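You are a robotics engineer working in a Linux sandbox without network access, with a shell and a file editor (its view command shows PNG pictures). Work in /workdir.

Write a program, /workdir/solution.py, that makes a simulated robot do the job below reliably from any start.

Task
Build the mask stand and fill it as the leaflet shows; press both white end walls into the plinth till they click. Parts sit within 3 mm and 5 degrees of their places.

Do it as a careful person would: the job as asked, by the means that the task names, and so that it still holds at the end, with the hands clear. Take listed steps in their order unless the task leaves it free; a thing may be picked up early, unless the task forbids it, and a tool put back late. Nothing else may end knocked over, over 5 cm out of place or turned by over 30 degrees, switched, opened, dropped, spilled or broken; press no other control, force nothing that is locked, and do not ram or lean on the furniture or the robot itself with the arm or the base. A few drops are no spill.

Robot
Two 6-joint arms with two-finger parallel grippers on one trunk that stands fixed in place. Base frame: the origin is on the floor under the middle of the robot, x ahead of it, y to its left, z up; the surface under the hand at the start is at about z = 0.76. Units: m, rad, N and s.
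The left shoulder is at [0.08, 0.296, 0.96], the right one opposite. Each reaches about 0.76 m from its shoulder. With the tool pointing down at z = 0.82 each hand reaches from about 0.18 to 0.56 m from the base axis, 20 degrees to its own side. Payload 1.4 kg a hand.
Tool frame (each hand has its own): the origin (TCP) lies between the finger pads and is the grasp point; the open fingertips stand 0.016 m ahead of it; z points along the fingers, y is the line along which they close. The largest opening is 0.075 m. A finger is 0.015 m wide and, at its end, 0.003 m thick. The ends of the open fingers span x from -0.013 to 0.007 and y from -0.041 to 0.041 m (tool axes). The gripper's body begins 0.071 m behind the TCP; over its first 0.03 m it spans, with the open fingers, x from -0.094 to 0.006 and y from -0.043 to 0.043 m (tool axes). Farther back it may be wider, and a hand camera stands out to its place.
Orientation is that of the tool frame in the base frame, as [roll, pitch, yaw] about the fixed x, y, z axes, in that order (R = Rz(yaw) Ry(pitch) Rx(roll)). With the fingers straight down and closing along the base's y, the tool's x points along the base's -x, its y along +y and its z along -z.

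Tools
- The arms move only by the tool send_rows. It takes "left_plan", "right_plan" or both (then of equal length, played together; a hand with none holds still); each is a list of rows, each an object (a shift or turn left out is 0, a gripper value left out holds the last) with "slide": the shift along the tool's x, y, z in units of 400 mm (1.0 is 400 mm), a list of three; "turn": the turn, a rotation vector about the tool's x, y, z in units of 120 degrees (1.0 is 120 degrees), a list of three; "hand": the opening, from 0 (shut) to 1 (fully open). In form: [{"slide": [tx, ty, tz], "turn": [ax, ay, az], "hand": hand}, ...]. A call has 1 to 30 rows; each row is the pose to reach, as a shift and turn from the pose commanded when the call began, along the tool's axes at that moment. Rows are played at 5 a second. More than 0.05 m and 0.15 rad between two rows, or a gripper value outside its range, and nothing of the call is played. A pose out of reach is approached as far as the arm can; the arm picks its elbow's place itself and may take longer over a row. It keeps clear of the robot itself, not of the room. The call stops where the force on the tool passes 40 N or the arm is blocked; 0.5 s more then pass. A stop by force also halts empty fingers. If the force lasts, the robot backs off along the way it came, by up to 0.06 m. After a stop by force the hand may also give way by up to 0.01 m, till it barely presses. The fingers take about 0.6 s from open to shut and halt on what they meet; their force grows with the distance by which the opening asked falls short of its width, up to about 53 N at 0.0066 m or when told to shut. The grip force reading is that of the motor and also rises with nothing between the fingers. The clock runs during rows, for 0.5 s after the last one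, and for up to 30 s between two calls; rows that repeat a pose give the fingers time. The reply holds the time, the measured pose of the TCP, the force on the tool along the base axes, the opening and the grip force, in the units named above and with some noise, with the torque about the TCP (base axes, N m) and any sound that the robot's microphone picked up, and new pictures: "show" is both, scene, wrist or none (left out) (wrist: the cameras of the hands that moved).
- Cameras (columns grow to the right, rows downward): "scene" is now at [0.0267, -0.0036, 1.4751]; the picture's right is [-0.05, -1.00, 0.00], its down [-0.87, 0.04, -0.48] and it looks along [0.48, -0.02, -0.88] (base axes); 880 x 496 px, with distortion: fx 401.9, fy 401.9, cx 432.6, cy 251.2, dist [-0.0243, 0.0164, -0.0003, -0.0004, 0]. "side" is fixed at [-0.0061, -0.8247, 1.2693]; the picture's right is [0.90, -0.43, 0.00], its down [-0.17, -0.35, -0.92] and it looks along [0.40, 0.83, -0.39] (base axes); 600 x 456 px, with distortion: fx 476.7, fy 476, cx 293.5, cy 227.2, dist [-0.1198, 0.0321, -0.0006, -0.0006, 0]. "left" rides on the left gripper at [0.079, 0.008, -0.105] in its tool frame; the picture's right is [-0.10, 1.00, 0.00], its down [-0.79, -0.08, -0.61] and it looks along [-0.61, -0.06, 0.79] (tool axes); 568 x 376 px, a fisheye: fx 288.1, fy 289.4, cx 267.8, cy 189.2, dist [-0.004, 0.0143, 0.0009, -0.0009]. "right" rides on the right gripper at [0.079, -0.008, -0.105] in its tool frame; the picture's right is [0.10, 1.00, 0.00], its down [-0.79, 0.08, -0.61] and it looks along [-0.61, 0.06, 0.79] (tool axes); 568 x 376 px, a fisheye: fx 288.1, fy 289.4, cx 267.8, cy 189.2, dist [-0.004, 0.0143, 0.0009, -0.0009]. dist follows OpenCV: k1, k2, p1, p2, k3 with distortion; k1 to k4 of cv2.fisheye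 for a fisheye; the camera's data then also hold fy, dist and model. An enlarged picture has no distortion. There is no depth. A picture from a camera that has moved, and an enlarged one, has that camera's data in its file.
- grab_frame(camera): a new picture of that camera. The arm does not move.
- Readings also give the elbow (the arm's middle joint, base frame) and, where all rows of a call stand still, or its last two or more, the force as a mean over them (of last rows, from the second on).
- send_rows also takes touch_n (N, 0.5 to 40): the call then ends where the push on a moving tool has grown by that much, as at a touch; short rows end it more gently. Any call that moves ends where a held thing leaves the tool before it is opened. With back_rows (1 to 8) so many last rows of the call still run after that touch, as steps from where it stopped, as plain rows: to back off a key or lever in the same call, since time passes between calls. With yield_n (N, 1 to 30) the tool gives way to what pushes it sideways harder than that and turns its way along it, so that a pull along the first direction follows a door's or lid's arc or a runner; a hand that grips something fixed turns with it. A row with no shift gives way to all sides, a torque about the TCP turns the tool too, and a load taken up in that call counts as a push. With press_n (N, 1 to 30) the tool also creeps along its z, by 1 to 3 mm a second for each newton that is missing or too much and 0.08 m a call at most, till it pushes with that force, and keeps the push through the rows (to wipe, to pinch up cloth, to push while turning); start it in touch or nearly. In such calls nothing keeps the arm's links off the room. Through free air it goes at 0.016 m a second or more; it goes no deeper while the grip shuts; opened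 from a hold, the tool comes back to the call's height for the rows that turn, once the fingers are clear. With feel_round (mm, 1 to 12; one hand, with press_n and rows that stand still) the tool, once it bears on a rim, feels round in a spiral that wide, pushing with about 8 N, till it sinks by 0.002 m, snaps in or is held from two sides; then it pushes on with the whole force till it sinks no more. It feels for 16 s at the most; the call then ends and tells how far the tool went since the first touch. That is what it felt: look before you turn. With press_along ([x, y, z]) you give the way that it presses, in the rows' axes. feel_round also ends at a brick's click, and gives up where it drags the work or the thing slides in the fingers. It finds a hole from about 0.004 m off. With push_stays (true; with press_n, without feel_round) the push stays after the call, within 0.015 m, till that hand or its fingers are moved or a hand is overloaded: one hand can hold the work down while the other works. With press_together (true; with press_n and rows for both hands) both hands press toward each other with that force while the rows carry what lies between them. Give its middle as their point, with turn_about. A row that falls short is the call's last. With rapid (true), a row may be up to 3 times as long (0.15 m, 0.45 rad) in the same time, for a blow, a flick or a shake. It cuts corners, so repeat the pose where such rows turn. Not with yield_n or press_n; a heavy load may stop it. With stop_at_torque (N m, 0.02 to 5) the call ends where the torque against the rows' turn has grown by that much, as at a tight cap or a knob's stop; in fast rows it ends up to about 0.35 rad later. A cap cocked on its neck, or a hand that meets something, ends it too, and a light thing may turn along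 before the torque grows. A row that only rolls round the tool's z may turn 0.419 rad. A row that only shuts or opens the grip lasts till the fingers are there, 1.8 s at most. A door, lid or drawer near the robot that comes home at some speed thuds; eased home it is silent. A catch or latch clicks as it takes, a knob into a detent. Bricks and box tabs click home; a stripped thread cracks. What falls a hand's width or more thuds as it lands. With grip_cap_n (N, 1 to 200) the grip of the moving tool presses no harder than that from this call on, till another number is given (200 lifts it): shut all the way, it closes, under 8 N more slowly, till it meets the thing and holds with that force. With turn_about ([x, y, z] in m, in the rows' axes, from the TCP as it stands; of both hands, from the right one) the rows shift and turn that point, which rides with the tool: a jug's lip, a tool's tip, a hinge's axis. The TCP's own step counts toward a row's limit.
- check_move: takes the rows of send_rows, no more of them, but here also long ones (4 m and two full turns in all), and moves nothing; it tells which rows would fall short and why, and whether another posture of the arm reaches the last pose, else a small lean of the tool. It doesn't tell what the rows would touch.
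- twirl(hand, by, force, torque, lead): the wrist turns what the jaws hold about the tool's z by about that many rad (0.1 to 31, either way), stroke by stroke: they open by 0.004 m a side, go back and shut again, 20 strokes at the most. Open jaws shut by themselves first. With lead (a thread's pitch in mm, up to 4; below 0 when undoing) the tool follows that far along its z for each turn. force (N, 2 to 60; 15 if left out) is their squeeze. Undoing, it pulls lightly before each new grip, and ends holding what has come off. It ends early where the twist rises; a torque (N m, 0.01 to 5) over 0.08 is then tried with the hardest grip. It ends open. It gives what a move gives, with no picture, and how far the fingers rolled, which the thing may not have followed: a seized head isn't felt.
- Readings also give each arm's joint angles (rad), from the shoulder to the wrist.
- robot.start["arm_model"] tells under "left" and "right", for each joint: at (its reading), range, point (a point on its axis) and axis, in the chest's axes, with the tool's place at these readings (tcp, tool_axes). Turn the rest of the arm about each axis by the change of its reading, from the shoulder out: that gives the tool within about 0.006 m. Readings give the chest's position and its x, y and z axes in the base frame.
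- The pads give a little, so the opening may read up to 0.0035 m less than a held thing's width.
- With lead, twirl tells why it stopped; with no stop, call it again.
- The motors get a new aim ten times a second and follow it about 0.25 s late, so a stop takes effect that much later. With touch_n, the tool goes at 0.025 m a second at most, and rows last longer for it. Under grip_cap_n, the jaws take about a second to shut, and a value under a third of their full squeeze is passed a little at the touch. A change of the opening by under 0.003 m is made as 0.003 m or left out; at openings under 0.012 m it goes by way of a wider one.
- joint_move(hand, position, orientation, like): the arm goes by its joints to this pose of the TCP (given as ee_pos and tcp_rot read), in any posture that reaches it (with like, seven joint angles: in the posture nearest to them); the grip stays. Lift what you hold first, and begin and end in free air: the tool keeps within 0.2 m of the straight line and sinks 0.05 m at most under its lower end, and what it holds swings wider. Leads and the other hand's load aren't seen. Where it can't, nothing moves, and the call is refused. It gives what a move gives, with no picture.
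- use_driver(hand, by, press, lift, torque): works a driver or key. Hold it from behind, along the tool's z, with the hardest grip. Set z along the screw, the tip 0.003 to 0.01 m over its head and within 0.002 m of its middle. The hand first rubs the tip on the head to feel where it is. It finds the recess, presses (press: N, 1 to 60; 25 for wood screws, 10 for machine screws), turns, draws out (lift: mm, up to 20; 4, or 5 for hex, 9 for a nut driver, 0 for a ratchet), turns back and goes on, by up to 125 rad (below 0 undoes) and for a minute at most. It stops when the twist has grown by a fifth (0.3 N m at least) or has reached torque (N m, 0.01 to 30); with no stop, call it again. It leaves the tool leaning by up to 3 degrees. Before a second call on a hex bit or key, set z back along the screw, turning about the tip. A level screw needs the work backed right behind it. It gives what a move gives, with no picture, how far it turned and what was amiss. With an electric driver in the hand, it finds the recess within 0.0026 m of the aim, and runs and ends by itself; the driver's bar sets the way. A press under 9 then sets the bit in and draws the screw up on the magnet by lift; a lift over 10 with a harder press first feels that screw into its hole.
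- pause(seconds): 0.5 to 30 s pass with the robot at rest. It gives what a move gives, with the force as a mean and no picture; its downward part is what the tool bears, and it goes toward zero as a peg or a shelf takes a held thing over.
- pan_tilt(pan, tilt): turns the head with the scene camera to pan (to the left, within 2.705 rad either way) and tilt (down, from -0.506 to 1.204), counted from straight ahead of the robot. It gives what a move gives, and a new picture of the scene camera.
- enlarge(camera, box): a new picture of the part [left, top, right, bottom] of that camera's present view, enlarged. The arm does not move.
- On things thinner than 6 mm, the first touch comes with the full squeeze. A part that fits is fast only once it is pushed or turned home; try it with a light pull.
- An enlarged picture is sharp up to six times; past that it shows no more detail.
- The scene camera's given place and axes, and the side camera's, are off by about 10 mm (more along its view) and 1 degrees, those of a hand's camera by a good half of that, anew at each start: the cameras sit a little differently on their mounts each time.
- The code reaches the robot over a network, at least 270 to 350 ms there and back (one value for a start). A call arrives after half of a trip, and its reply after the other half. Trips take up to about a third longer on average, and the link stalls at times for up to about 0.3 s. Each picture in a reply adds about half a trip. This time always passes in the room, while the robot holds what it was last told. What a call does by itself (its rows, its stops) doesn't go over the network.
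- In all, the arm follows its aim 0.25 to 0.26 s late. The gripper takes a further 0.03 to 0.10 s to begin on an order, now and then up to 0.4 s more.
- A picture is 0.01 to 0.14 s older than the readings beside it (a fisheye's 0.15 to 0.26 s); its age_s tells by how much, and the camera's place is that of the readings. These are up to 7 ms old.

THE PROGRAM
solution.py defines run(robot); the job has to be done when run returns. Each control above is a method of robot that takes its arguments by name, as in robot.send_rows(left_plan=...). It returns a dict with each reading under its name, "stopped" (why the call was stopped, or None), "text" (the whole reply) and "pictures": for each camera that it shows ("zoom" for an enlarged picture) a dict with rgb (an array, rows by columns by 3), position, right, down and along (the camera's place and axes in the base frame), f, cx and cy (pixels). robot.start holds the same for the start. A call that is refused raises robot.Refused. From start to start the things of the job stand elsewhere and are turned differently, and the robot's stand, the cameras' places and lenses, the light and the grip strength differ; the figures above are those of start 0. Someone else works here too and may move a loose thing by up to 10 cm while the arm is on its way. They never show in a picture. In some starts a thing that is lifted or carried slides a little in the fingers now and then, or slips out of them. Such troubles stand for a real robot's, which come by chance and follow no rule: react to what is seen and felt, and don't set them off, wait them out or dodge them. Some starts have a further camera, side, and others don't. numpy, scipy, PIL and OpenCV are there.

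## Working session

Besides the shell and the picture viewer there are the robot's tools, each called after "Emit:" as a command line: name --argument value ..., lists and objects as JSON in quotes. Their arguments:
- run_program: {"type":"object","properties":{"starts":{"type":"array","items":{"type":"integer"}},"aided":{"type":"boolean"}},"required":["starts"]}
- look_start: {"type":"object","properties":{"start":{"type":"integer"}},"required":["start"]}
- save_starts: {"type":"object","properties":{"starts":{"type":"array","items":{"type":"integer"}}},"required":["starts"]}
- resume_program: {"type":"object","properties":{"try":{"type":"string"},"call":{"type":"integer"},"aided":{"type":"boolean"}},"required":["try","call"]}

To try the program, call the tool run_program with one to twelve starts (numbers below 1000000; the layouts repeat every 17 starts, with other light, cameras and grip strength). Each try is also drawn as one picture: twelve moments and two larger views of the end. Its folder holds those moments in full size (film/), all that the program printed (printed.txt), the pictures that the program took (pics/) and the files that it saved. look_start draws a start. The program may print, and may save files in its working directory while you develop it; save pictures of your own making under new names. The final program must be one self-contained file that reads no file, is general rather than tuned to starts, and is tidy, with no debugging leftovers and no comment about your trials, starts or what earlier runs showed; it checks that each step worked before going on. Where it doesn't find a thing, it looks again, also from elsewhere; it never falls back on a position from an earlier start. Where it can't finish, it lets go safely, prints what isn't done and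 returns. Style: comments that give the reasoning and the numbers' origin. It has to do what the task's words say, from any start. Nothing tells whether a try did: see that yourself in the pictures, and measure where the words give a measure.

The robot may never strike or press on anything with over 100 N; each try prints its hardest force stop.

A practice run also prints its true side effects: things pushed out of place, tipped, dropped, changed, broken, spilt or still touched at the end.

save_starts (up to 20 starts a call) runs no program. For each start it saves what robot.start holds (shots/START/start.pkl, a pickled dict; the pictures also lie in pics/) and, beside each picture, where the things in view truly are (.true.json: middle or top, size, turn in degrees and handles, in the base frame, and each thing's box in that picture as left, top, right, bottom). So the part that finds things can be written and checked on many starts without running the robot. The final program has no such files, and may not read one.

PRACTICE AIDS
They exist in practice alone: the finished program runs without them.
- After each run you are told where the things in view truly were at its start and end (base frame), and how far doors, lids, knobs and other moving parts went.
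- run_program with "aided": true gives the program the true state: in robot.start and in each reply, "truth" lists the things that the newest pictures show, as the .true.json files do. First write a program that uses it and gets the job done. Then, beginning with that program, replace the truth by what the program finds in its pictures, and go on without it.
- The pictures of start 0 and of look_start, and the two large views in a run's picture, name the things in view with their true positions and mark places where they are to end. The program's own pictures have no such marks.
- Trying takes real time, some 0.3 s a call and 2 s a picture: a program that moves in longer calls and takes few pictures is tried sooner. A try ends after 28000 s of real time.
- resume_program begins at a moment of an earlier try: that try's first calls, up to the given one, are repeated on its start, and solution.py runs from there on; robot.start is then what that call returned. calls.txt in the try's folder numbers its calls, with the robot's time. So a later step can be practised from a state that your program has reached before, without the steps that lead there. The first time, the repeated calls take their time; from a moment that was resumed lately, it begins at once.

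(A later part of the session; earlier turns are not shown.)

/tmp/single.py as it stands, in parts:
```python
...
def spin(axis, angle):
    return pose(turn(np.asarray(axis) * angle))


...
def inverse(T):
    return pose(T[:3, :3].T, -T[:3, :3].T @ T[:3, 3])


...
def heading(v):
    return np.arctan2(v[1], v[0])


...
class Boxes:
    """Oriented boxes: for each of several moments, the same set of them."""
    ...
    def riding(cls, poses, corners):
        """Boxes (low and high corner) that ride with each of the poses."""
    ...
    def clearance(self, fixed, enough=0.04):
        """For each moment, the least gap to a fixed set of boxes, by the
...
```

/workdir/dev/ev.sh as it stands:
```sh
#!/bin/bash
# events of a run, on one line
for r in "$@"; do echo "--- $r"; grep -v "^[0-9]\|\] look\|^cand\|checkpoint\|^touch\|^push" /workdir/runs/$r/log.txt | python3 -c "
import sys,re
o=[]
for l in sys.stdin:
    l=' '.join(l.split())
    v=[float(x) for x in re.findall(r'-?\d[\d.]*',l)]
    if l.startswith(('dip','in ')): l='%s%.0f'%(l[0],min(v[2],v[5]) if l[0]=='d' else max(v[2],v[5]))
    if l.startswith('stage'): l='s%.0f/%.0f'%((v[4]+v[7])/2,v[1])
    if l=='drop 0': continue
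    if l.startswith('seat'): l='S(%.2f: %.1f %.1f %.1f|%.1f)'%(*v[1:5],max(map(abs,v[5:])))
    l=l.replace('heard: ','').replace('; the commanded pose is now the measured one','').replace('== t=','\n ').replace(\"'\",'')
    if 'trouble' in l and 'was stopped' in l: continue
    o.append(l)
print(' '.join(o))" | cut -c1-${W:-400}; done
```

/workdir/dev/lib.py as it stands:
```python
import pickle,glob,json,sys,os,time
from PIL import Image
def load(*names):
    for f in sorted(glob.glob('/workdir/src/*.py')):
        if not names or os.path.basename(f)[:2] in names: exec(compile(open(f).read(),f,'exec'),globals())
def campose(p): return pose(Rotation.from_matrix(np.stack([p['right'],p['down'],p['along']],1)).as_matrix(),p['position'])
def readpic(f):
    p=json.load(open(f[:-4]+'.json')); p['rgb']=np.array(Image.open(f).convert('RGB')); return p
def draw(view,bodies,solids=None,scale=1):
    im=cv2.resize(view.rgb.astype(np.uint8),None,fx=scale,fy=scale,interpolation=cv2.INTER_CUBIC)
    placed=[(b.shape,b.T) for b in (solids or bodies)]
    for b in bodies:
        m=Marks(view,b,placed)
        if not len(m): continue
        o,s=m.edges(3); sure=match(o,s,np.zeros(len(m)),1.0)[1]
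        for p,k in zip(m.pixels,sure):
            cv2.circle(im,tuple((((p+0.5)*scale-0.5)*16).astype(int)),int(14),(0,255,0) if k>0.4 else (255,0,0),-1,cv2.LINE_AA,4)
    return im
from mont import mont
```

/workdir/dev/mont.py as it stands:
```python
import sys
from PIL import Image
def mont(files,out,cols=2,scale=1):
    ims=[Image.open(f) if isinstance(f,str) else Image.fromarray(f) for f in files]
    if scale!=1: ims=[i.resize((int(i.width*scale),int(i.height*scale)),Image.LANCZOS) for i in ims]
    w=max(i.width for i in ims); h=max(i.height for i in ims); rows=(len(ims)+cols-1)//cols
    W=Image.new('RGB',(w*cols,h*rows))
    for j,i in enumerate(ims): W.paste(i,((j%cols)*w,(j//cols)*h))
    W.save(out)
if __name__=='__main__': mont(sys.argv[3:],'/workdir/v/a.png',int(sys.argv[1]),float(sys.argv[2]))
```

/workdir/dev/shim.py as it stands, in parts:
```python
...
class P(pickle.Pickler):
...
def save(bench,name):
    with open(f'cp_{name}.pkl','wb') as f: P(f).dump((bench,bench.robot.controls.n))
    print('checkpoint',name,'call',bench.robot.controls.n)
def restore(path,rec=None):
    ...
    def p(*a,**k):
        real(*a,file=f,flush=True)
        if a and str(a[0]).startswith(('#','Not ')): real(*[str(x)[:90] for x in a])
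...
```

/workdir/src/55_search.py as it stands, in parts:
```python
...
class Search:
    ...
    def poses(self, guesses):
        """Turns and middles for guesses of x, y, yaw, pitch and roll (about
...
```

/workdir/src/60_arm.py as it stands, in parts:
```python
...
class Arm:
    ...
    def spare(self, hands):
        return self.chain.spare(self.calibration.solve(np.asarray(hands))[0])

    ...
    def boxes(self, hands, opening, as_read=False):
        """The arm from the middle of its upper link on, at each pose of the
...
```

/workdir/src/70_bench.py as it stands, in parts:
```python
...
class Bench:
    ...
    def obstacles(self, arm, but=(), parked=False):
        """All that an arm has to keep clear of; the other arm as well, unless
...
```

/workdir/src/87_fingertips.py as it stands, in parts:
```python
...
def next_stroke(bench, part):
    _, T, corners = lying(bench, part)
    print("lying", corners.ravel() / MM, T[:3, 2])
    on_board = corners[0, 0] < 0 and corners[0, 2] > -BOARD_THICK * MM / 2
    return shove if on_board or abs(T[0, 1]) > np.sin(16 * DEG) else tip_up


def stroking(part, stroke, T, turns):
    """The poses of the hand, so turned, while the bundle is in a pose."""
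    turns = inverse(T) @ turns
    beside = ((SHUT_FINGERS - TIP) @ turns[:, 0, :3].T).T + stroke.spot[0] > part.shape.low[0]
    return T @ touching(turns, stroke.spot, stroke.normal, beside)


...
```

```bash
cd /workdir; W=1500 dev/ev.sh 054_start160; grep -n "cand header\|stale" runs/054_start160/log.txt | head -30; ls runs/054_start160 | head -80 | tr '\n' ' '
```

```text
--- 054_start160

 71 [left wall] 
 82 [left wall] plan left wall 1.0 skid -0.12 5 d-8 steer [0.21 1.64 0.49 0.05 1.63 0.96] steer [-0.35 0.95 -0.2 -0.09 0.95 0.31] steer [-0.91 -0.1 -0.02 -1.26 -0.1 0.27] steer [ 0.14 0.46 -1.97 0.61 0.46 -2.35] steer [-0.51 1.07 -0.83 -0.47 1.07 -0.65] i-10 S(0.93: 0.8 0.3 1.3|0.3) 
 192 [right wall] plan right wall 0.8 skid 0.25 3 d-9 steer [ 0.15 -2.21 0.67 0.39 -2.21 -0.08] steer [ 0.24 -2.2 0.24 0.28 -2.2 -0.27] steer [ 0.57 -1.59 0.16 0.78 -1.59 -0.36] steer [ 1.11 -1.53 0.36 1.1 -1.53 -0.15] steer [-0.19 -0.13 0.47 -0.06 -0.13 0.24] i-7 s2/0 S(0.91: 1.2 -0.2 0.6|0.4) [106] snap again left wall l 14.506894912420094 [121] snap again right wall r 23.828764130772708 
 367 [blue panel] plan blue panel 1.3 d-12 i-11 s75/0 s54/7 s25/6 s0/6 S(0.98: 1.0 0.0 0.1|0.3) 
 485 [orange panel] plan orange panel 1.2 trouble the orange panel slid in the fingers 
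 529 [orange panel] plan green panel 1.3 [214] pop d-3 [215] snap i-2 d-3 [226] pop i-7 [229] snap s85/3 [232] pop s56/3 s27/2 s1/3 S(0.97: 0.1 0.0 0.4|0.5) 
 663 [orange panel] plan orange panel 1.3 d-4 i-6 s76/4 s48/3 s20/3 s3/4 S(1.00: 0.4 0.0 -0.2|0.3) again left wall l 25.920069444351416 [319] snap again right wall r 21.063000735887563 
 850 [yellow bundle] plan yellow bundle 1.4 d-4 i-7 s28/1 s5/3 S(0.92: 0.3 1.4 -0.2|0.1) S(0.97: -0.2 -0.5 -0.2|0.2) S(0.94: -0.2 -0.5 -0.4|0.1) 
 999 [blue bundle] plan blue bundle 2.1 d-8 i-9 s76/0 s50/3 s25/5 s4/3 S(0.91: 1.1 -3.6 0.1|0.2) S(0.83: -1.2 -1.9 0.1|0.3) [436] pop S(0.91: 0.2 3.6 -0.0|0.1) S(0.92: 0.5 2.4 0.2|0.2) S(0.87: -0.4 -1.8 0.2|0.0) S(0.90: -0.6 2.6 0.1|0.2) S(0.92: -1.5 3.3 -0.8|0.8) trouble the blue bundle does not sit in its place [483] snap again left wall l 18.41765457380499 
 1267 [blue bundle] plan blue bundle 2.2 S(0.88: 0.8 1.2 -0.4|0.1) S(0.81: -0.9 -2.1 -0.3|0.3) S(0.84: -1.4 -1.9 -0.2|0.2) S(0.89: 0.5 1.3 -0.4|0.2) S(0.86: 0.4 0.9 -0.4|0.1) S(0.88: -0.1 1.3 -0.7|0.4) 
 1384 [header rail] plan header rail 1.4 trouble the header rail is not where it was 
 1405 [header rail] plan header rail 1.3 trouble the header rail is not where it was 
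 1433 [header rail] plan header rail 1.4 trouble the header rail is not where it was 
 1461 [header rail] plan header rail 1.3 trouble the header rail is not where it was 
 1489 [header rail] plan header rail 1.2 trouble the header rail is not where it was 
 1517 [header rail] plan header rail 1.5 trouble the fingers missed the header rail Not finished: the fingers missed the header rail. Not done: the header rail is not in its place. # end t=1567 real=1879 calls=607
24:cand header rail 80 0.47 12 0.93 [ 580.95 -451.68  796.31]
25:cand header rail 88 0.70 19 0.57 [ 517.23 -195.75  771.12]
26:cand header rail 101 0.47 12 0.93 [ 624.64 -425.85  753.25]
27:cand header rail 101 0.42 21 0.97 [ 620.79 -415.84  770.3 ]
28:cand header rail 95 0.36 16 0.95 [ 601.88 -465.57  766.24]
29:cand header rail 38 0.71 19 0.18 [ 706.07 -302.45  759.98]
40:cand header rail 73 0.42 12 0.94 [ 585.57 -450.04  799.36]
41:cand header rail 87 0.70 21 0.61 [ 505.65 -190.08  782.87]
42:cand header rail 100 0.48 12 0.93 [ 618.93 -423.57  757.71]
43:cand header rail 121 0.79 22 0.00 [202.71 113.57 789.08]
44:cand header rail 90 0.69 33 0.60 [ 498.2  -185.67  790.73]
45:cand header rail 107 0.31 8 0.97 [ 574.2  -415.64  775.24]
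calls.txt cp_016.pkl cp_019.pkl cp_057.pkl cp_123.pkl cp_171.pkl cp_190.pkl cp_246.pkl cp_321.pkl cp_377.pkl cp_485.pkl cp_536.pkl cp_545.pkl cp_556.pkl cp_567.pkl cp_578.pkl cp_589.pkl d030.pkl d034.pkl d038.pkl d051.pkl d069.pkl d072.pkl d075.pkl d089.pkl d092.pkl d138.pkl d142.pkl d145.pkl d153.pkl d156.pkl d159.pkl d162.pkl d165.pkl d183.pkl d205.pkl d209.pkl d212.pkl d217.pkl d220.pkl d228.pkl d231.pkl d234.pkl d237.pkl d240.pkl d259.pkl d263.pkl d266.pkl d275.pkl d278.pkl d281.pkl d284.pkl d287.pkl d336.pkl d341.pkl d344.pkl d351.pkl d354.pkl d357.pkl d390.pkl d394.pkl d397.pkl d405.pkl d408.pkl d411.pkl d414.pkl d417.pkl d498.pkl film film.png log.txt looks.txt o010.jpg o016.jpg o023.jpg o025.jpg o030.jpg o034.jpg o038.jpg o051.jpg 
```

```bash
cd /workdir/runs/054_start160; sed -n 1,48p log.txt | cut -c1-150; ls pics | head -20 | tr '\n' ' '; ls o5*.jpg | tr '\n' ' '
```

```text
2 l f q [-0.68 -0.06  1.67  1.27  1.55 -0.07] move [-833 -119  -45  -94   -9 -220] err [ 0  3 -1  1  2 -1] sag [ 0 -1  0  0 -1  0] [-0.1 0.4 -0.5 | -0
4 r f q [-0.68 -0.06  1.68  1.27  1.55 -0.07] move [-297 -168   -7 -102  -41  317] err [2 2 2 0 0 1] sag [-1 -1 -1  0  0  0] [0.3 0.6 -1.1 | 0.1 0.2 0
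cand plinth 115 0.93 196 0.93 [340.28 -21.51 770.49]
cand board 365 0.81 219 0.65 [381.72 -13.69 770.5 ]
cand leaflet 123 0.86 189 0.60 [634.4  -70.96 760.44]
cand leaflet 115 0.71 112 0.74 [699.97 -65.02 760.63]
cand leaflet 127 0.69 43 0.54 [575.96 -79.03 760.72]
cand leaflet 118 0.57 75 0.66 [717.15  71.58 760.71]
cand blue panel 69 0.94 72 0.52 [376.01 223.89 770.5 ]
cand orange panel 69 0.99 88 0.95 [320.91 224.24 770.5 ]
cand orange panel 72 0.69 62 0.96 [321.17 252.6  770.5 ]
cand green panel 66 0.97 66 0.56 [265.87 223.89 770.51]
cand left wall 171 0.86 90 0.90 [ 346.33 -287.69  770.49]
cand left wall 135 0.76 64 0.91 [ 319.06 -203.76  770.49]
cand left wall 83 0.80 56 0.38 [ 664.17 -294.49  762.69]
cand right wall 135 0.77 65 0.90 [ 319.   -203.75  770.5 ]
cand right wall 79 0.84 60 0.30 [ 678.23 -299.3   760.77]
cand right wall 70 0.56 33 0.99 [ 359.19 -246.22  779.89]
cand right wall 76 0.57 8 0.83 [ 390.29 -252.26  770.65]
cand right wall 131 0.43 -17 0.03 [393.17 448.89 759.96]
cand right wall 129 0.34 2 0.37 [491.17 183.97 770.5 ]
cand yellow bundle 101 0.92 62 0.68 [482.76 -70.12 770.45]
cand blue bundle 110 0.94 64 0.62 [519.46 206.38 770.49]
cand header rail 80 0.47 12 0.93 [ 580.95 -451.68  796.31]
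cand header rail 88 0.70 19 0.57 [ 517.23 -195.75  771.12]
cand header rail 101 0.47 12 0.93 [ 624.64 -425.85  753.25]
cand header rail 101 0.42 21 0.97 [ 620.79 -415.84  770.3 ]
cand header rail 95 0.36 16 0.95 [ 601.88 -465.57  766.24]
cand header rail 38 0.71 19 0.18 [ 706.07 -302.45  759.98]
8 l f q [ 0.74 -0.19  2.03  0.95  1.55 -0.05] move [1419 -127  354 -317    0   24] err [-1  1  1 -4 -4 -2] sag [ 0 -2  0  1  1  1] [0.2 -0.8 -0.4 | -0
10 l 1066 0.86 0 0.73682 -0.18586 2.02795 0.94897 1.55014 -0.04649 -0.64578 0.70851 0.28456 0.26591 0.65812 0.70548 -0.26299 0.12566 -0.38708 0.01744 
  [10] look l d[11.0 4.6 3.4 | -1.0 -2.7 -0.0] all:1066/0.86 plinth:238/0.95  0.9s
12 l f q [-0.67 -0.07  1.69  1.31  1.54 -0.05] move [-1404   117  -342   359   -11    -2] err [0 1 0 4 0 0] sag [ 0 -2  0  0  1  1] [-0.7 -0.6 -0.1 | 
14 r f q [ 0.63 -0.31  2.12  0.98  1.55 -0.08] move [1305 -247  440 -284  -10  -11] err [ 4 -1  2 -2  6  0] sag [-3  0 -2  1 -3 -1] [-0.0 0.1 -0.1 | -
16 r 1026 0.81 0 0.63212 -0.30882 2.11808 0.98298 1.54831 -0.07670 -0.75447 -0.62262 0.20765 0.25999 -0.58822 0.78178 0.20691 -0.16683 -0.29116 0.0339
  [16] look r d[12.3 -4.7 -4.8 | -0.3 3.8 -2.2] all:1026/0.81 plinth:242/0.87  0.8s
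checkpoint 016 call 16
== t=71 ['left wall']
18 r f q [-0.7  -0.15  1.74  1.24  1.56 -0.14] move [-1331   159  -381   255    15   -56] err [-4 -1  0 -3 -5 -3] sag [-1  0 -2  2  0  1] [0.3 -0.6 0.
cand header rail 73 0.42 12 0.94 [ 585.57 -450.04  799.36]
cand header rail 87 0.70 21 0.61 [ 505.65 -190.08  782.87]
cand header rail 100 0.48 12 0.93 [ 618.93 -423.57  757.71]
cand header rail 121 0.79 22 0.00 [202.71 113.57 789.08]
cand header rail 90 0.69 33 0.60 [ 498.2  -185.67  790.73]
cand header rail 107 0.31 8 0.97 [ 574.2  -415.64  775.24]
checkpoint 019 call 19
== t=82 ['left wall']
plan left wall 1.0
000_left.json 000_left.png 000_right.json 000_right.png 000_scene.json 000_scene.png 000_side.json 000_side.png 007_zoom.json 007_zoom.png 008_zoom.json 008_zoom.png 013_zoom.json 013_zoom.png 014_zoom.json 014_zoom.png 021_zoom.json 021_zoom.png 022_zoom.json 022_zoom.png o541.jpg o552.jpg o563.jpg o574.jpg o585.jpg o596.jpg o598.jpg 
```

```bash
cd /workdir; python3 dev/mont.py 1 1 runs/054_start160/pics/022_zoom.png runs/054_start160/o541.jpg; ls runs/054_start160/pics | tail -4
```

```text
651_zoom.json
651_zoom.png
653_zoom.json
653_zoom.png
```

View /workdir/v/a.png

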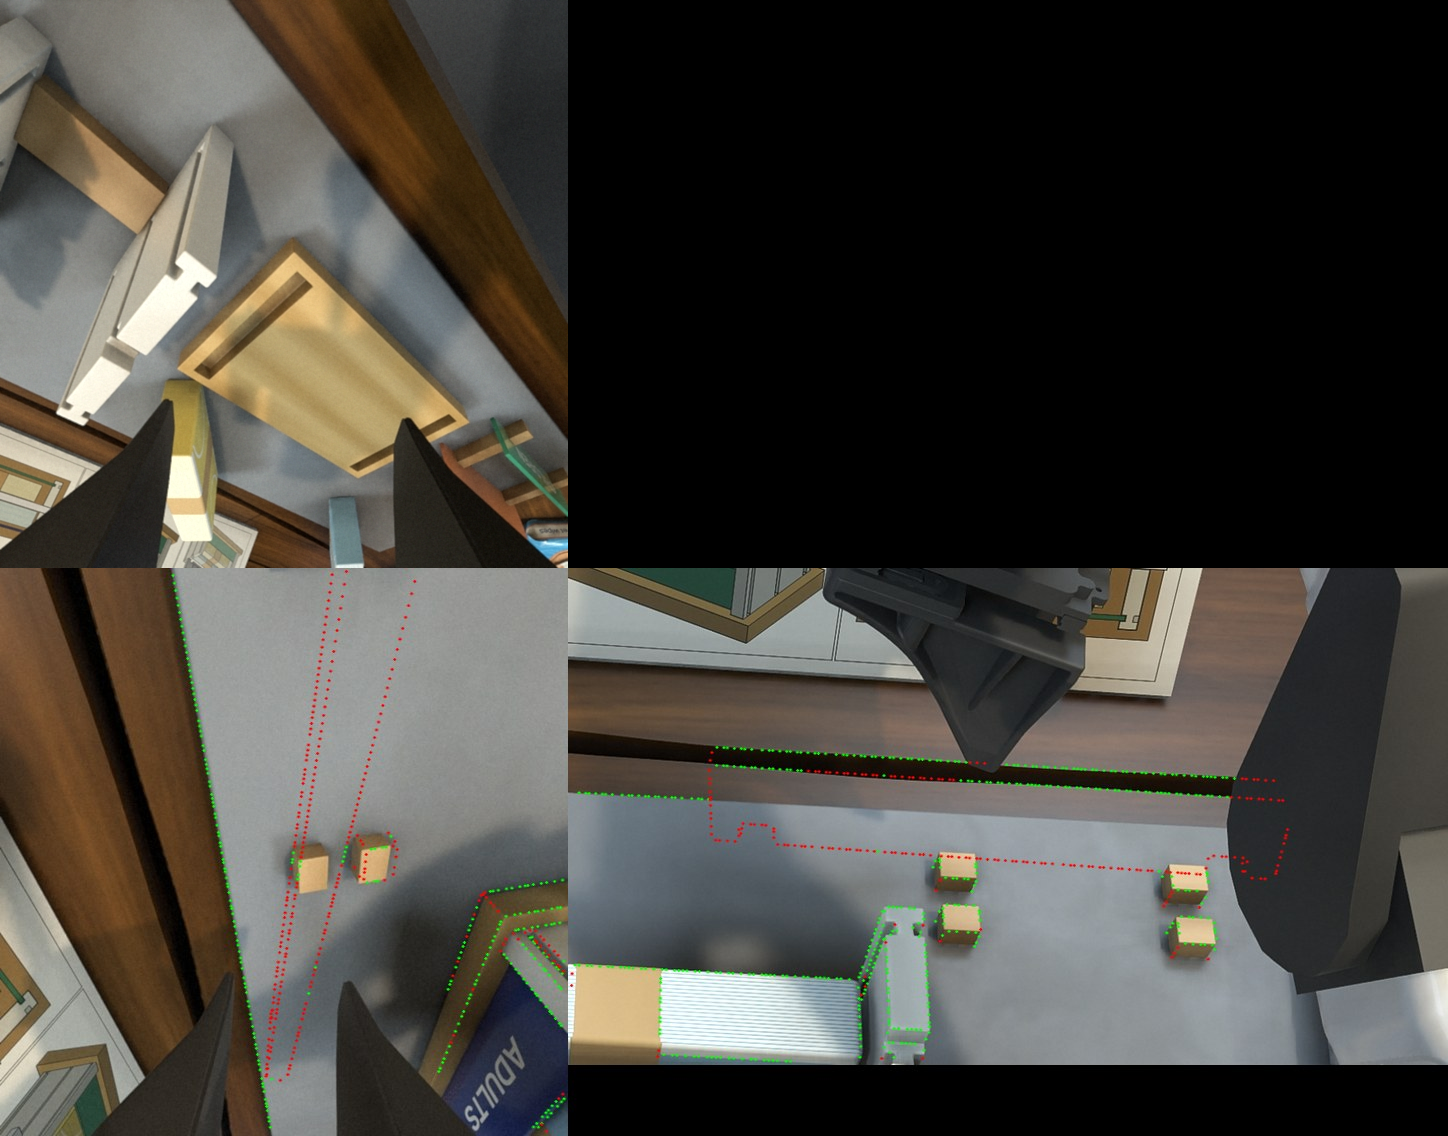

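```bash
cd /workdir; W=700 dev/ev.sh 054_start168 054_start165 054_start185; grep "cand yellow" runs/054_start168/log.txt | head -8;  grep "cand yellow" runs/054_start185/log.txt | head -6; grep "cand yellow" runs/054_start165/log.txt | head -6; cat dev/t60.out; ls dev/cands.pkl; cat dev/t57.py
```

```text
--- 054_start168

 72 [left wall] 
 83 [left wall] plan left wall 3.1 skid -0.3 6 d-10 steer [-0.5 0.7 -2.77 -0.32 0.7 -2.43] steer [-1.77 0.48 3.33 -1.68 0.48 3.55] steer [ 0.01 0.02 1.47 -0.03 0.02 1.48] steer [ 2.08 -2. -5.43 2.05 -2. -6.04] steer [-0.02 2.52 0.7 0.37 2.52 1.13] steer [-0.19 -1.26 -0.61 -0.26 -1.26 -0.77] i-9 s1/0 S(0.08: 0.1 -0.5 1.1|1.7) S(0.11: 2.0 -4.0 4.0|3.2) S(0.11: 2.1 -12.2 7.2|5.8) trouble the left wall does not sit in its place 
 223 [left wall] stale left wall 157 0.025477707006369428 plan left wall 5.7 floor [-0.57 0.09 -2.26] trouble the fingers missed the left wall 
 282 [left wall] plan right wall 1.2 skid -0.24 6 d-8 steer [-1.67 4.42 -2.38 -1.12 4.41 -1.01] steer [-0.28 3.58 2.28 -0.34 3.58 3.43] steer [-1.7 0.33 3.81 -2.13 0.33 3.85] steer [-1.04 1.25 3.22 -1.44 1.25 3.37] steer [-3.02 3.75 4.89 -3.87 3.73 6.88] steer [-1.15 2.04 -3.12 -1.2 2.04 -2.27] steer [-1.22 0.4 -5.46 -0.74 0.4 -5.63] steer [-0.02 0.39 -3. 0.73 0.39 -3.52] i-7 S(0.82: 2.3 0.6 -1.2|0.3) 
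 410 [left wall] plan left wall 6.2 floor [ 1.11 -0.43 0.16] trouble the fingers missed the left wall 
 465 [left wall] plan left wall 6.0 floor [ 0.58 -0.94 -1.55] trouble the fingers missed the left wall 
 527 [left wall] plan left wall 5.8 floor [ 0.13 1.37 -2.4 ] trouble the fingers missed the left wall 
 594 [left wall] plan left wall 5.9 floor [ 0.19 0.25 -1.43] trouble the fingers missed the left wall Not finished: the fingers missed the left wall. Not done: the left wall is not in its place. Not done: the blue panel is not in its place. Not done: the orange panel is not in its place. Not done: the green panel is not in its place. Not done: the yellow bundle is not in its place. Not done: the blue bundle is not in its place. Not done: the header rail is not in its place. Not done: not both walls were heard to click and stay so. # end t=666 real=934 calls=190
--- 054_start165

 77 [left wall] lying [ 1.6 -33.16 -9.88 5.6 116.78 -11.21] [ 0.98 -0.02 0.2 ] stroker left inf [ 0. 0. -1.] [0.96 0.3 0. ] slope 10 trouble no hand can get at the lying yellow bundle 
 95 [left wall] plan left wall 1.0 skid -0.26 5 d-9 steer [-1.13 0.98 -0.94 -1.14 0.98 -0.74] steer [-0.27 1.04 -0.08 0.43 1.04 0.03] steer [-0.45 0.41 1.78 -1.13 0.41 2.62] steer [ 0.19 0.55 -0.38 0.62 0.55 -0.1 ] i-7 s3/0 S(0.94: 0.1 -0.3 1.6|0.3) 
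 207 [right wall] plan right wall 0.8 skid -0.17 3 d-9 steer [ 0.51 2.12 -0.41 0.5 2.12 0.16] steer [-0.51 1.93 0.23 -0.91 1.92 0.78] steer [-0.29 1.96 1.16 -0.56 1.96 1.96] steer [-0.42 1.65 0.16 0.35 1.65 0.28] steer [ 0.16 -0.29 -0.88 0.01 -0.29 -0.83] i-9 s4/0 S(0.94: 0.1 -0.6 1.7|0.1) [113] snap again left wall l 14.208800090085017 [126] snap again right wall r 17.42469511928401 
 368 [blue panel] plan blue panel 1.4 d-9 i-11 s75/0 s52/5 s24/5 s3/6 S(0.99: 0.3 0.0 1.3|0.1) 
 478 [orange panel] plan orange panel 1.3 d2 d-7 i-10 s73/4 s43/2 s13/2 s2/3 S(0.99: -0.5 -0.0 0.5|0.1) 
 607 [green panel] plan green panel 1.3 d-5 i-8 s85/4 s57/4 s26/2 s-5/2 S(0.98: 0.1 -0.0 0.7|0.5) 
 719 [yellow bundle] lying [ 1.6 -33.16 -9.89 5.6 116.78 -11.22] [ 0.98 -0.02 0.2 ] stroker left inf [ 0. 0. -1.] [0.96 0.3 0. ] slope 10 trouble no hand can get at the lying yellow bundle 
 728 [yellow bundle] plan blue bundle 2.3 d-13 i-11 s77/0 s44/0 s16/0 s3/2 S(0.78: 2.6 -1.4 -0.1|0.1) S(0.80: 1.0 0.5 -0.1|0.1) S(0.85: -1.1 -0.1 -0.1|0.2) S(0.90: -1.4 -0.6 0.5|0.2) 
 910 [yellow bundle] lying [ 1.6 -33.16 -9.89 5.6 116.78 -11.22] [ 0.98 -0.02 0.2 ] stroker left inf [ 0. 0. -1.] [0.96 0.3 0. ] slope 10 trouble no hand can get at the lying yellow bundle 
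 919 [yellow bundle] lying [ 1.6 -33.16 -9.89 5.6 116.78 -11.22] [ 0.98 -0.02 0.2 ] stroker left inf [ 0. 0. -1.] [0.96 0.3 0. ] slope 10 trouble no hand can get at the lying yellow bundle 
 927 [yellow bundle] lying [ 1.6 -33.16 -9.89 5.6 116.78 -11.22] [ 0.98 -0.02 0.2 ] stroker left inf [ 0. 0. -1.] [0.96 0.3 0. ] slope 10 trouble no hand can get at the lying yellow bundle 
 934 [yellow bundle] lying [ 1.6 -33.16 -9.89 5.6 116.78 -11.22] [ 0.98 -0.02 0.2 ] stroker left inf [ 0. 0. -1.] [0.96 0.3 0. ] slope 10 trouble no hand can get at the lying yellow bundle 
 942 [yellow bundle] lying [ 1.6 -33.16 -9.89 5.6 116.78 -11.22] [ 0.98 -0.02 0.2 ] stroker left inf [ 0. 0. -1.] [0.96 0.3 0. ] slope 10 trouble no hand can get at the lying yellow bundle Not finished: no hand can get at the lying yellow bundle. Not done: the yellow bundle is not in its place. Not done: the header rail is not in its place. # end t=950 real=1204 calls=376
--- 054_start185

 69 [left wall] lying [ 2.16 125.21 -8.85 5.35 -24.7 -12.61] [0.93 0.01 0.36] stroker left 4.1 [ 0.67 -0.03 -0.74] [-0.04 -1. -0. ] slope 30 lying [ 3.26 124.37 -10.16 3.83 -25.63 -10.74] [0.93 0. 0.37] start [-3.24 5.75 3.12] [ 0.93 -0. 0.38] start [-3.77 -0.14 -0.23] [ 0.93 -0. 0.36] [28] stopped in row 11 (left hand): the force on the tool passed its limit at 40 N (the readings are from after the stop) 
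 116 [left wall] plan left wall 2.9 handover right [ 0.41 -0.04 1.08] [ 0.1 -0.98 -0.15] [ 0. -0. 22.] handover left [0.38 0.01 1.04] [ 0.54 -0.83 -0.14] [ 0. -15. 108.] skid -0.3 6 d-8 steer [ 1.12 -0.68 -2.95 0.91 -0.68 -3.39] steer [-1.76 0.74 0.19 -1.49 0.74 0.5 ] steer [ 2.23 -1.22 -0.75 2.57 -1.22 -1. ] steer [-1.45 0.71 1.12 -1.32 0.71 1.44] steer [-0.58 1.06 0.3 -0.53 1.06 0.66] i-7 s-0/0 S(0.93: -0.5 -0.1 1.6|0.3) 
 358 [right wall] plan right wall 1.2 skid 0.26 5 d-8 steer [-0.27 -1.13 0.4 -0.3 -1.13 0.42] steer [-0.24 -0.25 1.7 -0.5 -0.25 1.35] i-7 s4/1 S(0.81: -0.4 0.2 1.8|0.3) [168] snap again left wall l 30.90857486200229 [184] snap again right wall r 25.809688103500978 
 544 [blue panel] plan blue panel 2.3 d-17 i-11 s69/0 s37/0 s13/3 s0/4 S(0.97: -0.0 0.1 -0.1|0.1) 
 658 [orange panel] plan orange panel 1.4 d-1 d-10 i-12 s63/0 s39/4 s10/2 s-0/4 S(0.97: -0.1 0.0 0.5|0.2) 
 786 [green panel] plan green panel 1.4 d-3 i-5 s87/4 s57/2 s28/3 s-1/3 S(0.99: 0.7 0.0 0.8|0.2) 
 893 [yellow bundle] lying [ -5.33 -26.09 -7.33 -3.89 123.74 -14.4 ] [ 0.99 -0. 0.14] stroker left 16.3 [ 0.53 -0.57 -0.63] [ 0.43 0.82 -0.39] slope 42 lying [ -3.94 -26.71 -6.49 -2.89 123.17 -12.25] [ 0.99 -0. 0.12] trouble the left arm cant reach that far 
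 914 [yellow bundle] plan blue bundle 9.7 handover left [ 0.47 -0.15 1.05] [-0.34 0.68 0.65] [ 0. 65.5 46. ] handover right [ 0.52 -0.13 1.07] [-0.67 0.63 0.4 ] [ 0. 0. 93.] d-17 i-9 s73/0 s40/0 s9/0 s3/0 S(0.59: 0.8 -4.0 -0.1|1.1) S(0.62: 0.5 -4.7 -0.8|0.8) S(0.61: -1.0 2.2 0.0|0.1) S(0.81: 4.6 0.4 -0.4|0.4) S(0.79: 2.7 -0.1 -0.4|0.5) S(0.82: -0.6 0.3 -0.3|0.5) S(0.94: -0.6 1.1 -0.4|0.9) 
 1261 [yellow bundle] lying [ -3.93 -26.71 -6.49 -2.89 123.17 -12.25] [ 0.99 -0. 0.12] stroker left inf [ 0. 0. -1.] [0.89 0.46 0. ] slope 15 trouble no hand can get at the lying yellow bundle 
 1270 [yellow bundle] lying [ -3.93 -26.71 -6.49 -2.89 123.18 -12.25] [ 0.99 -0. 0.12] stroker left inf [ 0. 0. -1.] [0.89 0.46 0. ] slope 15 trouble no hand can get at the lying yellow bundle 
 1278 [yellow bundle] lying [ -3.93 -26.71 -6.49 -2.89 123.18 -12.25] [ 0.99 -0. 0.12] stroker left inf [ 0. 0. -1.] [0.89 0.46 0. ] slope 15 trouble no hand can get at the lying yellow bundle 
 1285 [yellow bundle] lying [ -3.93 -26.71 -6.49 -2.89 123.18 -12.25] [ 0.99 -0. 0.12] stroker left inf [ 0. 0. -1.] [0.89 0.46 0. ] slope 15 trouble no hand can get at the lying yellow bundle 
 1293 [yellow bundle] lying [ -3.92 -26.71 -6.48 -2.89 123.18 -12.25] [ 0.99 -0. 0.12] stroker left inf [ 0. 0. -1.] [0.89 0.46 0. ] slope 15 trouble no hand can get at the lying yellow bundle Not finished: no hand can get at the lying yellow bundle. Not done: the yellow bundle is not in its place. Not done: the header rail is not in its place. # end t=1300 real=1671 calls=502
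cand yellow bundle 111 0.70 37 0.59 [694.92 127.15 768.28]
cand yellow bundle 119 0.66 37 0.68 [665.59 122.78 767.99]
cand yellow bundle 118 0.72 29 0.69 [683.63 125.64 771.79]
cand yellow bundle 96 1.00 43 0.72 [661.93 120.98 774.92]
cand yellow bundle 97 0.98 50 0.77 [741.37 121.69 805.57]
cand yellow bundle 116 0.68 47 0.58 [696.89 123.74 764.25]
cand yellow bundle 123 0.72 23 0.69 [681.74 123.16 772.24]
cand yellow bundle 122 0.66 2 0.65 [670.08 122.06 774.62]
cand yellow bundle 96 0.85 37 0.75 [752.34 123.4  791.4 ]
cand yellow bundle 79 0.99 90 0.79 [565.06  39.63 775.52]
cand yellow bundle 83 0.96 84 0.81 [647.8   39.72 793.22]
551 354
from shim import *
for r,c in (('053_start151','014'),('053_start151','027'),('053_start151','501'),('045_start134','014'),('045_start117','014'),('053_start148','016'),('053_start148','028'),('053_start149','017'),('053_start141','016'),('053_start141','028'),('053_start152','017'),('053_start152','030')):
    fs=sorted(glob.glob(f'/workdir/runs/{r}/cp_*')); i=[k for k,f in enumerate(fs) if f.endswith(c+'.pkl')][0]
    b=restore(fs[i]); ps=[p for p in b.bundles if p.T is not None and p.T[2,2]<.7]
    if not ps:
        # the checkpoint precedes the survey: redo it from the picture
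        f=[f for f in sorted(glob.glob(f'/workdir/runs/{r}/pics/*zoom.png')) if Image.open(f).size[0]==880]
        calls=[l.split() for l in open(f'/workdir/runs/{r}/calls.txt')]
        print(r,c,'no lying',[p.T is None for p in b.bundles]); continue
    p=ps[0]; print(r,c,end=' '); t=time.process_time()
    try:
        kind=next_stroke(b,p); s=kind(b,p); arm,turn=choose_stroker(b,p,s)
        H=np.vstack([stroking(p,s,T,turn) for T in s.poses])
        room=arm.boxes(H[:1],0).clearance(Boxes.riding(b.leaflet.T,LEAFLET.bounds))
        print('   ',kind.__name__,'spot',s.spot/MM,'spare %.2f'%arm.spare(H).min(),'leaflet',room/MM,'dist %.3f'%np.linalg.norm(H[0,:2,3]-arm.chain.shoulder[:2]),'%.1fs'%(time.process_time()-t))
    except Trouble as e: print(e)ls: cannot access 'dev/cands.pkl': No such file or directory
```

```bash
cd /workdir; python3 - <<'E'
from PIL import Image
ims=[]
for n in (168,185,165):
    im=Image.open(f'runs/054_start{n}/pics/008_zoom.png'); print(im.size); ims.append(im.crop((300,0,700,300)))
o=Image.new('RGB',(1200,300))
for i,im in enumerate(ims): o.paste(im,(400*i,0))
o.save('v/a.png')
E
```

```text
(880, 497)
(880, 497)
(880, 497)
```

View /workdir/v/a.png

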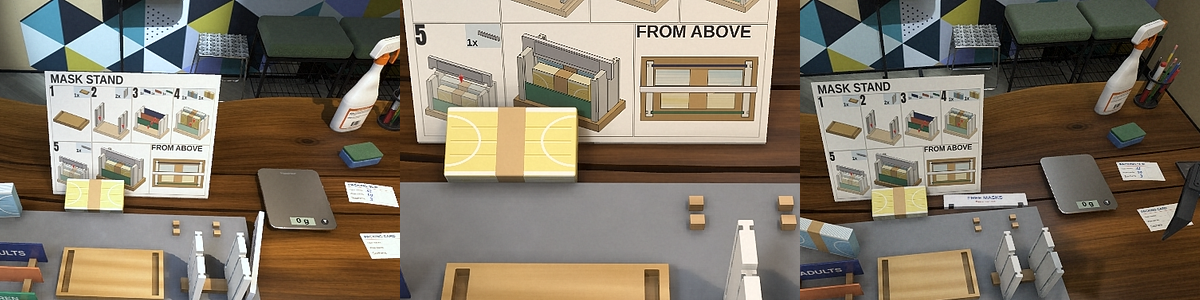

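```bash
cd /workdir/runs/054_start185; awk '/^lying/{f=1} f{print; n++} n>24{exit}' log.txt | cut -c1-230; sed -n 14,40p calls.txt | cut -c1-200; ls o0[12]*.jpg; head -c 1500 printed.txt
```

```text
lying [  2.16 125.21  -8.85   5.35 -24.7  -12.61] [0.93 0.01 0.36]
stroker left 4.1 [ 0.67 -0.03 -0.74] [-0.04 -1.   -0.  ] slope 30
19 l f q [0.16 1.1  0.8  0.47 1.67 1.62] move [ 849 1179 -868 -763  117 1737] err [-3 -2 -8  7  0 -3] sag [ 0 -1  2 -1  0  1] [0.9 2.1 3.4 | 0.1 -0.2 0.0] 
21 l 570 0.98 0 0.15848 1.10182 0.80166 0.46755 1.66515 1.62473 -0.00106 -0.76257 0.64690 0.71779 -0.99814 0.04021 0.04576 0.15796 -0.06091 -0.64565 -0.76120 0.86876
  [21] look l d[-1.9 -6.1 -3.6 | 3.4 1.8 2.3] all:570/0.98 yellowb:469/0.98  0.5s
lying [  3.26 124.37 -10.16   3.83 -25.63 -10.74] [0.93 0.   0.37]
22 l f q [0.13 1.26 0.67 0.4  1.58 1.61] move [ -28  165 -137  -66  -88  -16] err [-1 -5  4  2  0  1] sag [ 0  2  0 -2  0  1] [-0.5 1.0 0.9 | -0.0 0.1 0.1] 
24 l 443 0.98 0 0.12890 1.26175 0.66891 0.40401 1.57717 1.61019 -0.04937 -0.74030 0.67047 0.73652 -0.99867 0.02657 -0.04419 0.16401 0.01490 -0.67176 -0.74062 0.83212
  [24] look l d[-2.3 3.9 1.7 | -0.8 -0.3 -0.6] all:443/0.98 yellowb:367/0.98  0.4s
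start [-3.24  5.75  3.12] [ 0.93 -0.    0.38]
25 l f q [0.14 1.31 0.58 0.45 1.6  1.62] move [ 14  47 -88  46  26   7] err [ 1  3 -3 -1  0  5] sag [ 0  0  1 -2  0 -1] [0.3 -0.7 -0.8 | -0.2 -0.0 0.1] 
27 l 429 0.96 0 0.14383 1.31212 0.57849 0.44873 1.60332 1.62174 -0.04840 -0.73173 0.67987 0.73719 -0.99870 0.02440 -0.04484 0.15820 0.01622 -0.68115 -0.73196 0.82694
  [27] look l d[-2.9 0.6 -1.3 | -0.8 -0.9 -0.6] all:429/0.96 yellowb:356/0.95  0.4s
start [-3.77 -0.14 -0.23] [ 0.93 -0.    0.36]
  [28] stopped in row 11 (left hand): the force on the tool passed its limit at 40 N (the readings are from after the stop); the commanded pose is now the measured one
28 l f q [0.15 1.41 0.47 0.4  1.64 1.67] move [   3  117 -252  153   18   -2] err [  -1  -23  143 -198   14   49] sag [ 0  0  1 -2  0 -1] [13.8 1.2 -9.0 | -2.2 -4.4 2.6] 
trouble the left arm was stopped: stopped in row 11 (left hand): the force on the tool passed its limit at 40 N (the readings are from after the stop); the commanded pose is now the measured one
checkpoint 033 call 33
== t=116 ['left wall']
35 l f q [-0.71 -0.04  1.66  1.21  1.54 -0.13] move [ -850 -1431  1199   785   -90 -1793] err [-3  0  2 -2 -4 -4] sag [ 1  0  0 -1  2  0] [-0.2 0.2 -0.6 | -0.1 -0.1 -0.1] 
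plan left wall 2.9
38 r f q [ 0.32 -0.02  2.32 -0.06  1.8   0.23] move [  954   -92   755 -1427   272   206] err [ 2 -2  2  8 -1  2] sag [ 0  0 -4 -1  1  1] [-2.2 0.6 -1.3 | -0.0 0.4 0.1] 
40 r 1638 0.87 0 0.31896 -0.01903 2.32303 -0.05546 1.80313 0.23305 -0.49943 -0.00551 0.86634 0.42500 0.00957 0.99988 0.01187 -0.20558 -0.86630 0.01422 -0.49932 0.94401
  [40] look r d[-5.7 -2.8 2.0 | 0.7 -0.5 0.4] all:1638/0.87 leftwal:507/0.82  0.7s
41 r f q [ 0.33  0.19  2.43 -0.37  1.83  0.23] move [   7  206  102 -309   22   -5] err [ 1  6  2 -5  2  2] sag [-1 -2 -5  1  0  0] [-0.6 0.0 -2.1 | -0.1 0.1 -0.1] 
14 70.8 s enlarge
15 78.9 s send_rows
16 79.9 s send_rows
17 80.3 s enlarge
18 87.9 s send_rows
19 92.2 s send_rows
20 92.5 s enlarge
21 93.2 s enlarge
22 98.5 s send_rows
23 98.8 s enlarge
24 99.6 s enlarge
25 103.7 s send_rows
26 104.0 s enlarge
27 104.6 s enlarge
28 107.9 s send_rows
29 109.7 s pause
30 110.8 s joint_move
31 112.5 s send_rows
32 114.4 s pause
33 115.8 s send_rows
34 123.0 s send_rows
35 128.8 s send_rows
36 129.2 s enlarge
37 136.8 s send_rows
38 137.8 s send_rows
39 138.2 s enlarge
40 139.0 s enlarge
o014.jpg
o021.jpg
o024.jpg
o027.jpg
Not finished: no hand can get at the lying yellow bundle.
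Not done: the yellow bundle is not in its place.
Not done: the header rail is not in its place.
# end t=1300 real=1671 calls=502
```

```bash
cd /workdir/dev; cat > t62.py <<'E'
from shim import *
def why(b,part):
    stroke=next_stroke(b,part)(b,part); first=stroke.poses[0]
    print('leaflet',inverse(b.board.T)[:3]@b.leaflet.T[:,3]/MM, 'bundle-leaflet',Boxes.riding(part.T,part.shape.bounds).clearance(Boxes.riding(b.leaflet.T,LEAFLET.bounds))/MM,'spot',stroke.spot/MM)
    for arm in b.arms:
        bearing = heading(first[:3, 3] - arm.chain.shoulder)
        P=np.array(list(product(range(-45, 46, 15), range(0, 61, 3), range(-90, 91, 15))))
        turns = np.array([spin(Z, bearing + swing * DEG) @ spin(Y, -tilt * DEG) @ spin(Z, yaw * DEG) @ DOWN for swing, tilt, yaw in P])
        H=stroking(part,stroke,first,turns); ok=arm.spare(H)>.0
        print(arm.side,ok.sum())
        ridges = FINGER_RIDGES @ (inverse(first) @ turns)[:, :3, :3].transpose(0, 2, 1)
        slope = np.arctan2(ridges @ stroke.normal, ridges @ X).max(1).clip(0)/DEG
        firm=b.obstacles(arm,[part,b.leaflet],parked=True); leaf=Boxes.riding(b.leaflet.T,LEAFLET.bounds)
        rows=[]
        for k in np.flatnonzero(ok)[np.argsort(slope[ok])][:14]:
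            Hs=np.vstack([stroking(part,stroke,T,turns[k:k+1]) for T in stroke.poses[np.linspace(0, len(stroke.poses) - 1, 5).astype(int)]]); up=at(z=.03)@Hs[0]
            body=min(Boxes.riding(h,np.vstack([HAND_BODY, HAND_CAMERA])).clearance(Boxes.riding(T,part.shape.bounds))[0] for h,T in zip(Hs,stroke.poses[np.linspace(0, len(stroke.poses) - 1, 5).astype(int)]))
            print(P[k],'slope %.0f spare %.2f up %.2f'%(slope[k],arm.spare(Hs).min(),arm.spare(up[None])[0]),'leaf',arm.boxes(Hs,0).clearance(leaf)[:2]/MM,'upleaf %.0f'%(arm.boxes(up,0).clearance(leaf)[0]/MM),'firm %.0f body %.0f'%(arm.boxes(Hs,0).clearance(firm).min()/MM,body/MM))
for r in sys.argv[1:]:
    fs=sorted(glob.glob(f'/workdir/runs/{r}/cp_*')); b=restore(fs[0]); p=[p for p in b.bundles if p.T is not None and p.T[2,2]<.7][0]; why(b,p)
E
python3 t62.py 054_start165 054_start185
```

```text
lying [  1.6  -33.16  -9.88   5.6  116.78 -11.21] [ 0.98 -0.02  0.2 ]
leaflet [237.36   6.83  19.94] bundle-leaflet [-14.32] spot [-3.04 37.5  85.  ]
left 594
[-45  45 -45] slope 22 spare 0.03 up -0.21 leaf [-43.86 -42.02] upleaf -32 firm 30 body 40
[-45  51 -30] slope 22 spare 0.13 up 0.03 leaf [-54.47 -52.09] upleaf -42 firm 30 body 40
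[-15  42  30] slope 22 spare 0.01 up -0.21 leaf [-47.65 -45.64] upleaf -36 firm 4 body 40
[-30  39 -45] slope 23 spare 0.22 up 0.13 leaf [-19.97 -20.36] upleaf -12 firm 29 body 40
[-15  42  45] slope 23 spare 0.02 up -0.21 leaf [-57.1  -54.87] upleaf -45 firm 9 body 40
[-45  48 -45] slope 23 spare 0.19 up 0.11 leaf [-46.36 -44.53] upleaf -34 firm 30 body 40
[15 27 90] slope 24 spare 0.13 up 0.00 leaf [-30.89 -28.98] upleaf -19 firm 29 body 40
[-30  51  30] slope 24 spare 0.01 up -0.18 leaf [-57.85 -56.01] upleaf -57 firm -9 body 40
[ 0 30 90] slope 24 spare 0.04 up -0.21 leaf [-46.62 -44.64] upleaf -36 firm 30 body 40
[-30  54  45] slope 24 spare 0.15 up 0.10 leaf [-57.55 -59.91] upleaf -60 firm -13 body 40
[-30  42 -30] slope 25 spare 0.17 up 0.05 leaf [-24.59 -22.4 ] upleaf -14 firm 26 body 40
[-45  54 -30] slope 25 spare 0.25 up 0.19 leaf [-57.39 -55.  ] upleaf -45 firm 24 body 40
[-45  42 -60] slope 25 spare 0.04 up -0.21 leaf [-39.8  -37.94] upleaf -34 firm 30 body 40
[-15  42  15] slope 25 spare 0.02 up -0.21 leaf [-34.8  -32.76] upleaf -23 firm 4 body 40
right 179
[30 54 45] slope 34 spare 0.21 up 0.17 leaf [-13.   -12.64] upleaf -10 firm 24 body 18
[ 15  57 -30] slope 34 spare 0.06 up 0.01 leaf [-13.89 -15.16] upleaf -11 firm 7 body 8
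[30 51 60] slope 35 spare 0.18 up 0.13 leaf [-14.07 -12.85] upleaf -10 firm 32 body 22
[45 60 60] slope 35 spare 0.05 up 0.02 leaf [-20.19 -22.02] upleaf -32 firm 32 body 3
[15 48 60] slope 36 spare 0.19 up 0.14 leaf [-10.15 -11.86] upleaf -9 firm 33 body 30
[30 57 30] slope 37 spare 0.15 up 0.11 leaf [-14.98 -13.52] upleaf -9 firm 13 body 12
[ 15  57 -15] slope 37 spare 0.07 up 0.01 leaf [-11.78 -13.49] upleaf -11 firm 3 body -7
[30 48 75] slope 37 spare 0.09 up 0.02 leaf [-16.54 -14.66] upleaf -12 firm 33 body 22
[30 54 60] slope 37 spare 0.31 up 0.29 leaf [-14.26 -12.49] upleaf -9 firm 32 body 17
[30 57 45] slope 38 spare 0.34 up 0.31 leaf [-13.11 -12.72] upleaf -10 firm 18 body 17
[ 15  57 -45] slope 38 spare 0.02 up -0.03 leaf [-15.62 -14.95] upleaf -13 firm 17 body 13
[  0  45 -90] slope 38 spare 0.02 up -0.08 leaf [-14.2  -12.38] upleaf -9 firm 32 body 24
[ 15  60 -30] slope 38 spare 0.23 up 0.21 leaf [-12.88 -14.63] upleaf -11 firm -1 body 2
[30 60 15] slope 38 spare 0.10 up 0.06 leaf [-11.93 -13.4 ] upleaf -10 firm 6 body 4
lying [  2.16 125.22  -8.85   5.35 -24.7  -12.61] [0.93 0.01 0.36]
leaflet [233.33 -43.59  -9.54] bundle-leaflet [2.65] spot [-4.63 37.5  85.  ]
left 215
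[15 42 90] slope 30 spare 0.18 up 0.10 leaf [10.85 11.73] upleaf 23 firm 33 body 40
[-30  51 -60] slope 31 spare 0.15 up 0.07 leaf [8.05 8.63] upleaf 20 firm 4 body 40
[-15  45 -75] slope 31 spare 0.20 up 0.12 leaf [8.45 9.39] upleaf 21 firm 22 body 40
[-30  48 -75] slope 32 spare 0.06 up -0.06 leaf [5.95 6.84] upleaf 18 firm 34 body 40
[-15  57  15] slope 32 spare 0.10 up 0.02 leaf [6.14 6.91] upleaf 18 firm 15 body 40
[15 51 15] slope 32 spare 0.02 up -0.22 leaf [7.3  8.06] upleaf 19 firm 32 body 40
[ 0 45 90] slope 32 spare 0.10 up 0.01 leaf [7.74 8.57] upleaf 20 firm 27 body 40
[  0  45 -75] slope 32 spare 0.17 up 0.09 leaf [ 9.61 10.3 ] upleaf 22 firm 26 body 40
[-15  48 -60] slope 32 spare 0.22 up 0.15 leaf [8.35 9.01] upleaf 21 firm -0 body 40
[30 42 90] slope 32 spare 0.10 up -0.01 leaf [ 9.02 10.05] upleaf 21 firm 32 body 40
[30 45 75] slope 32 spare 0.17 up 0.09 leaf [10.59 11.51] upleaf 23 firm 32 body 40
[ 0 54 15] slope 33 spare 0.22 up 0.15 leaf [6.8  7.49] upleaf 19 firm 15 body 40
[  0  42 -90] slope 33 spare 0.09 up -0.02 leaf [8.27 9.25] upleaf 20 firm 31 body 40
[  0  51 -15] slope 33 spare 0.02 up -0.22 leaf [7.05 7.85] upleaf 19 firm 23 body 40
right 0
```

```bash
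cd /workdir; grep "cand leaflet" runs/054_start165/log.txt | head -6; python3 dev/mont.py 1 0.8 runs/054_start185/o024.jpg runs/054_start185/o027.jpg; ls dev/cands.pkl
```

```text
cand leaflet 89 0.78 131 0.60 [665.67   7.74 760.72]
cand leaflet 116 0.84 109 0.72 [696.42  17.8  761.07]
cand leaflet 118 0.64 55 0.64 [677.78  28.88 760.87]
dev/cands.pkl
```

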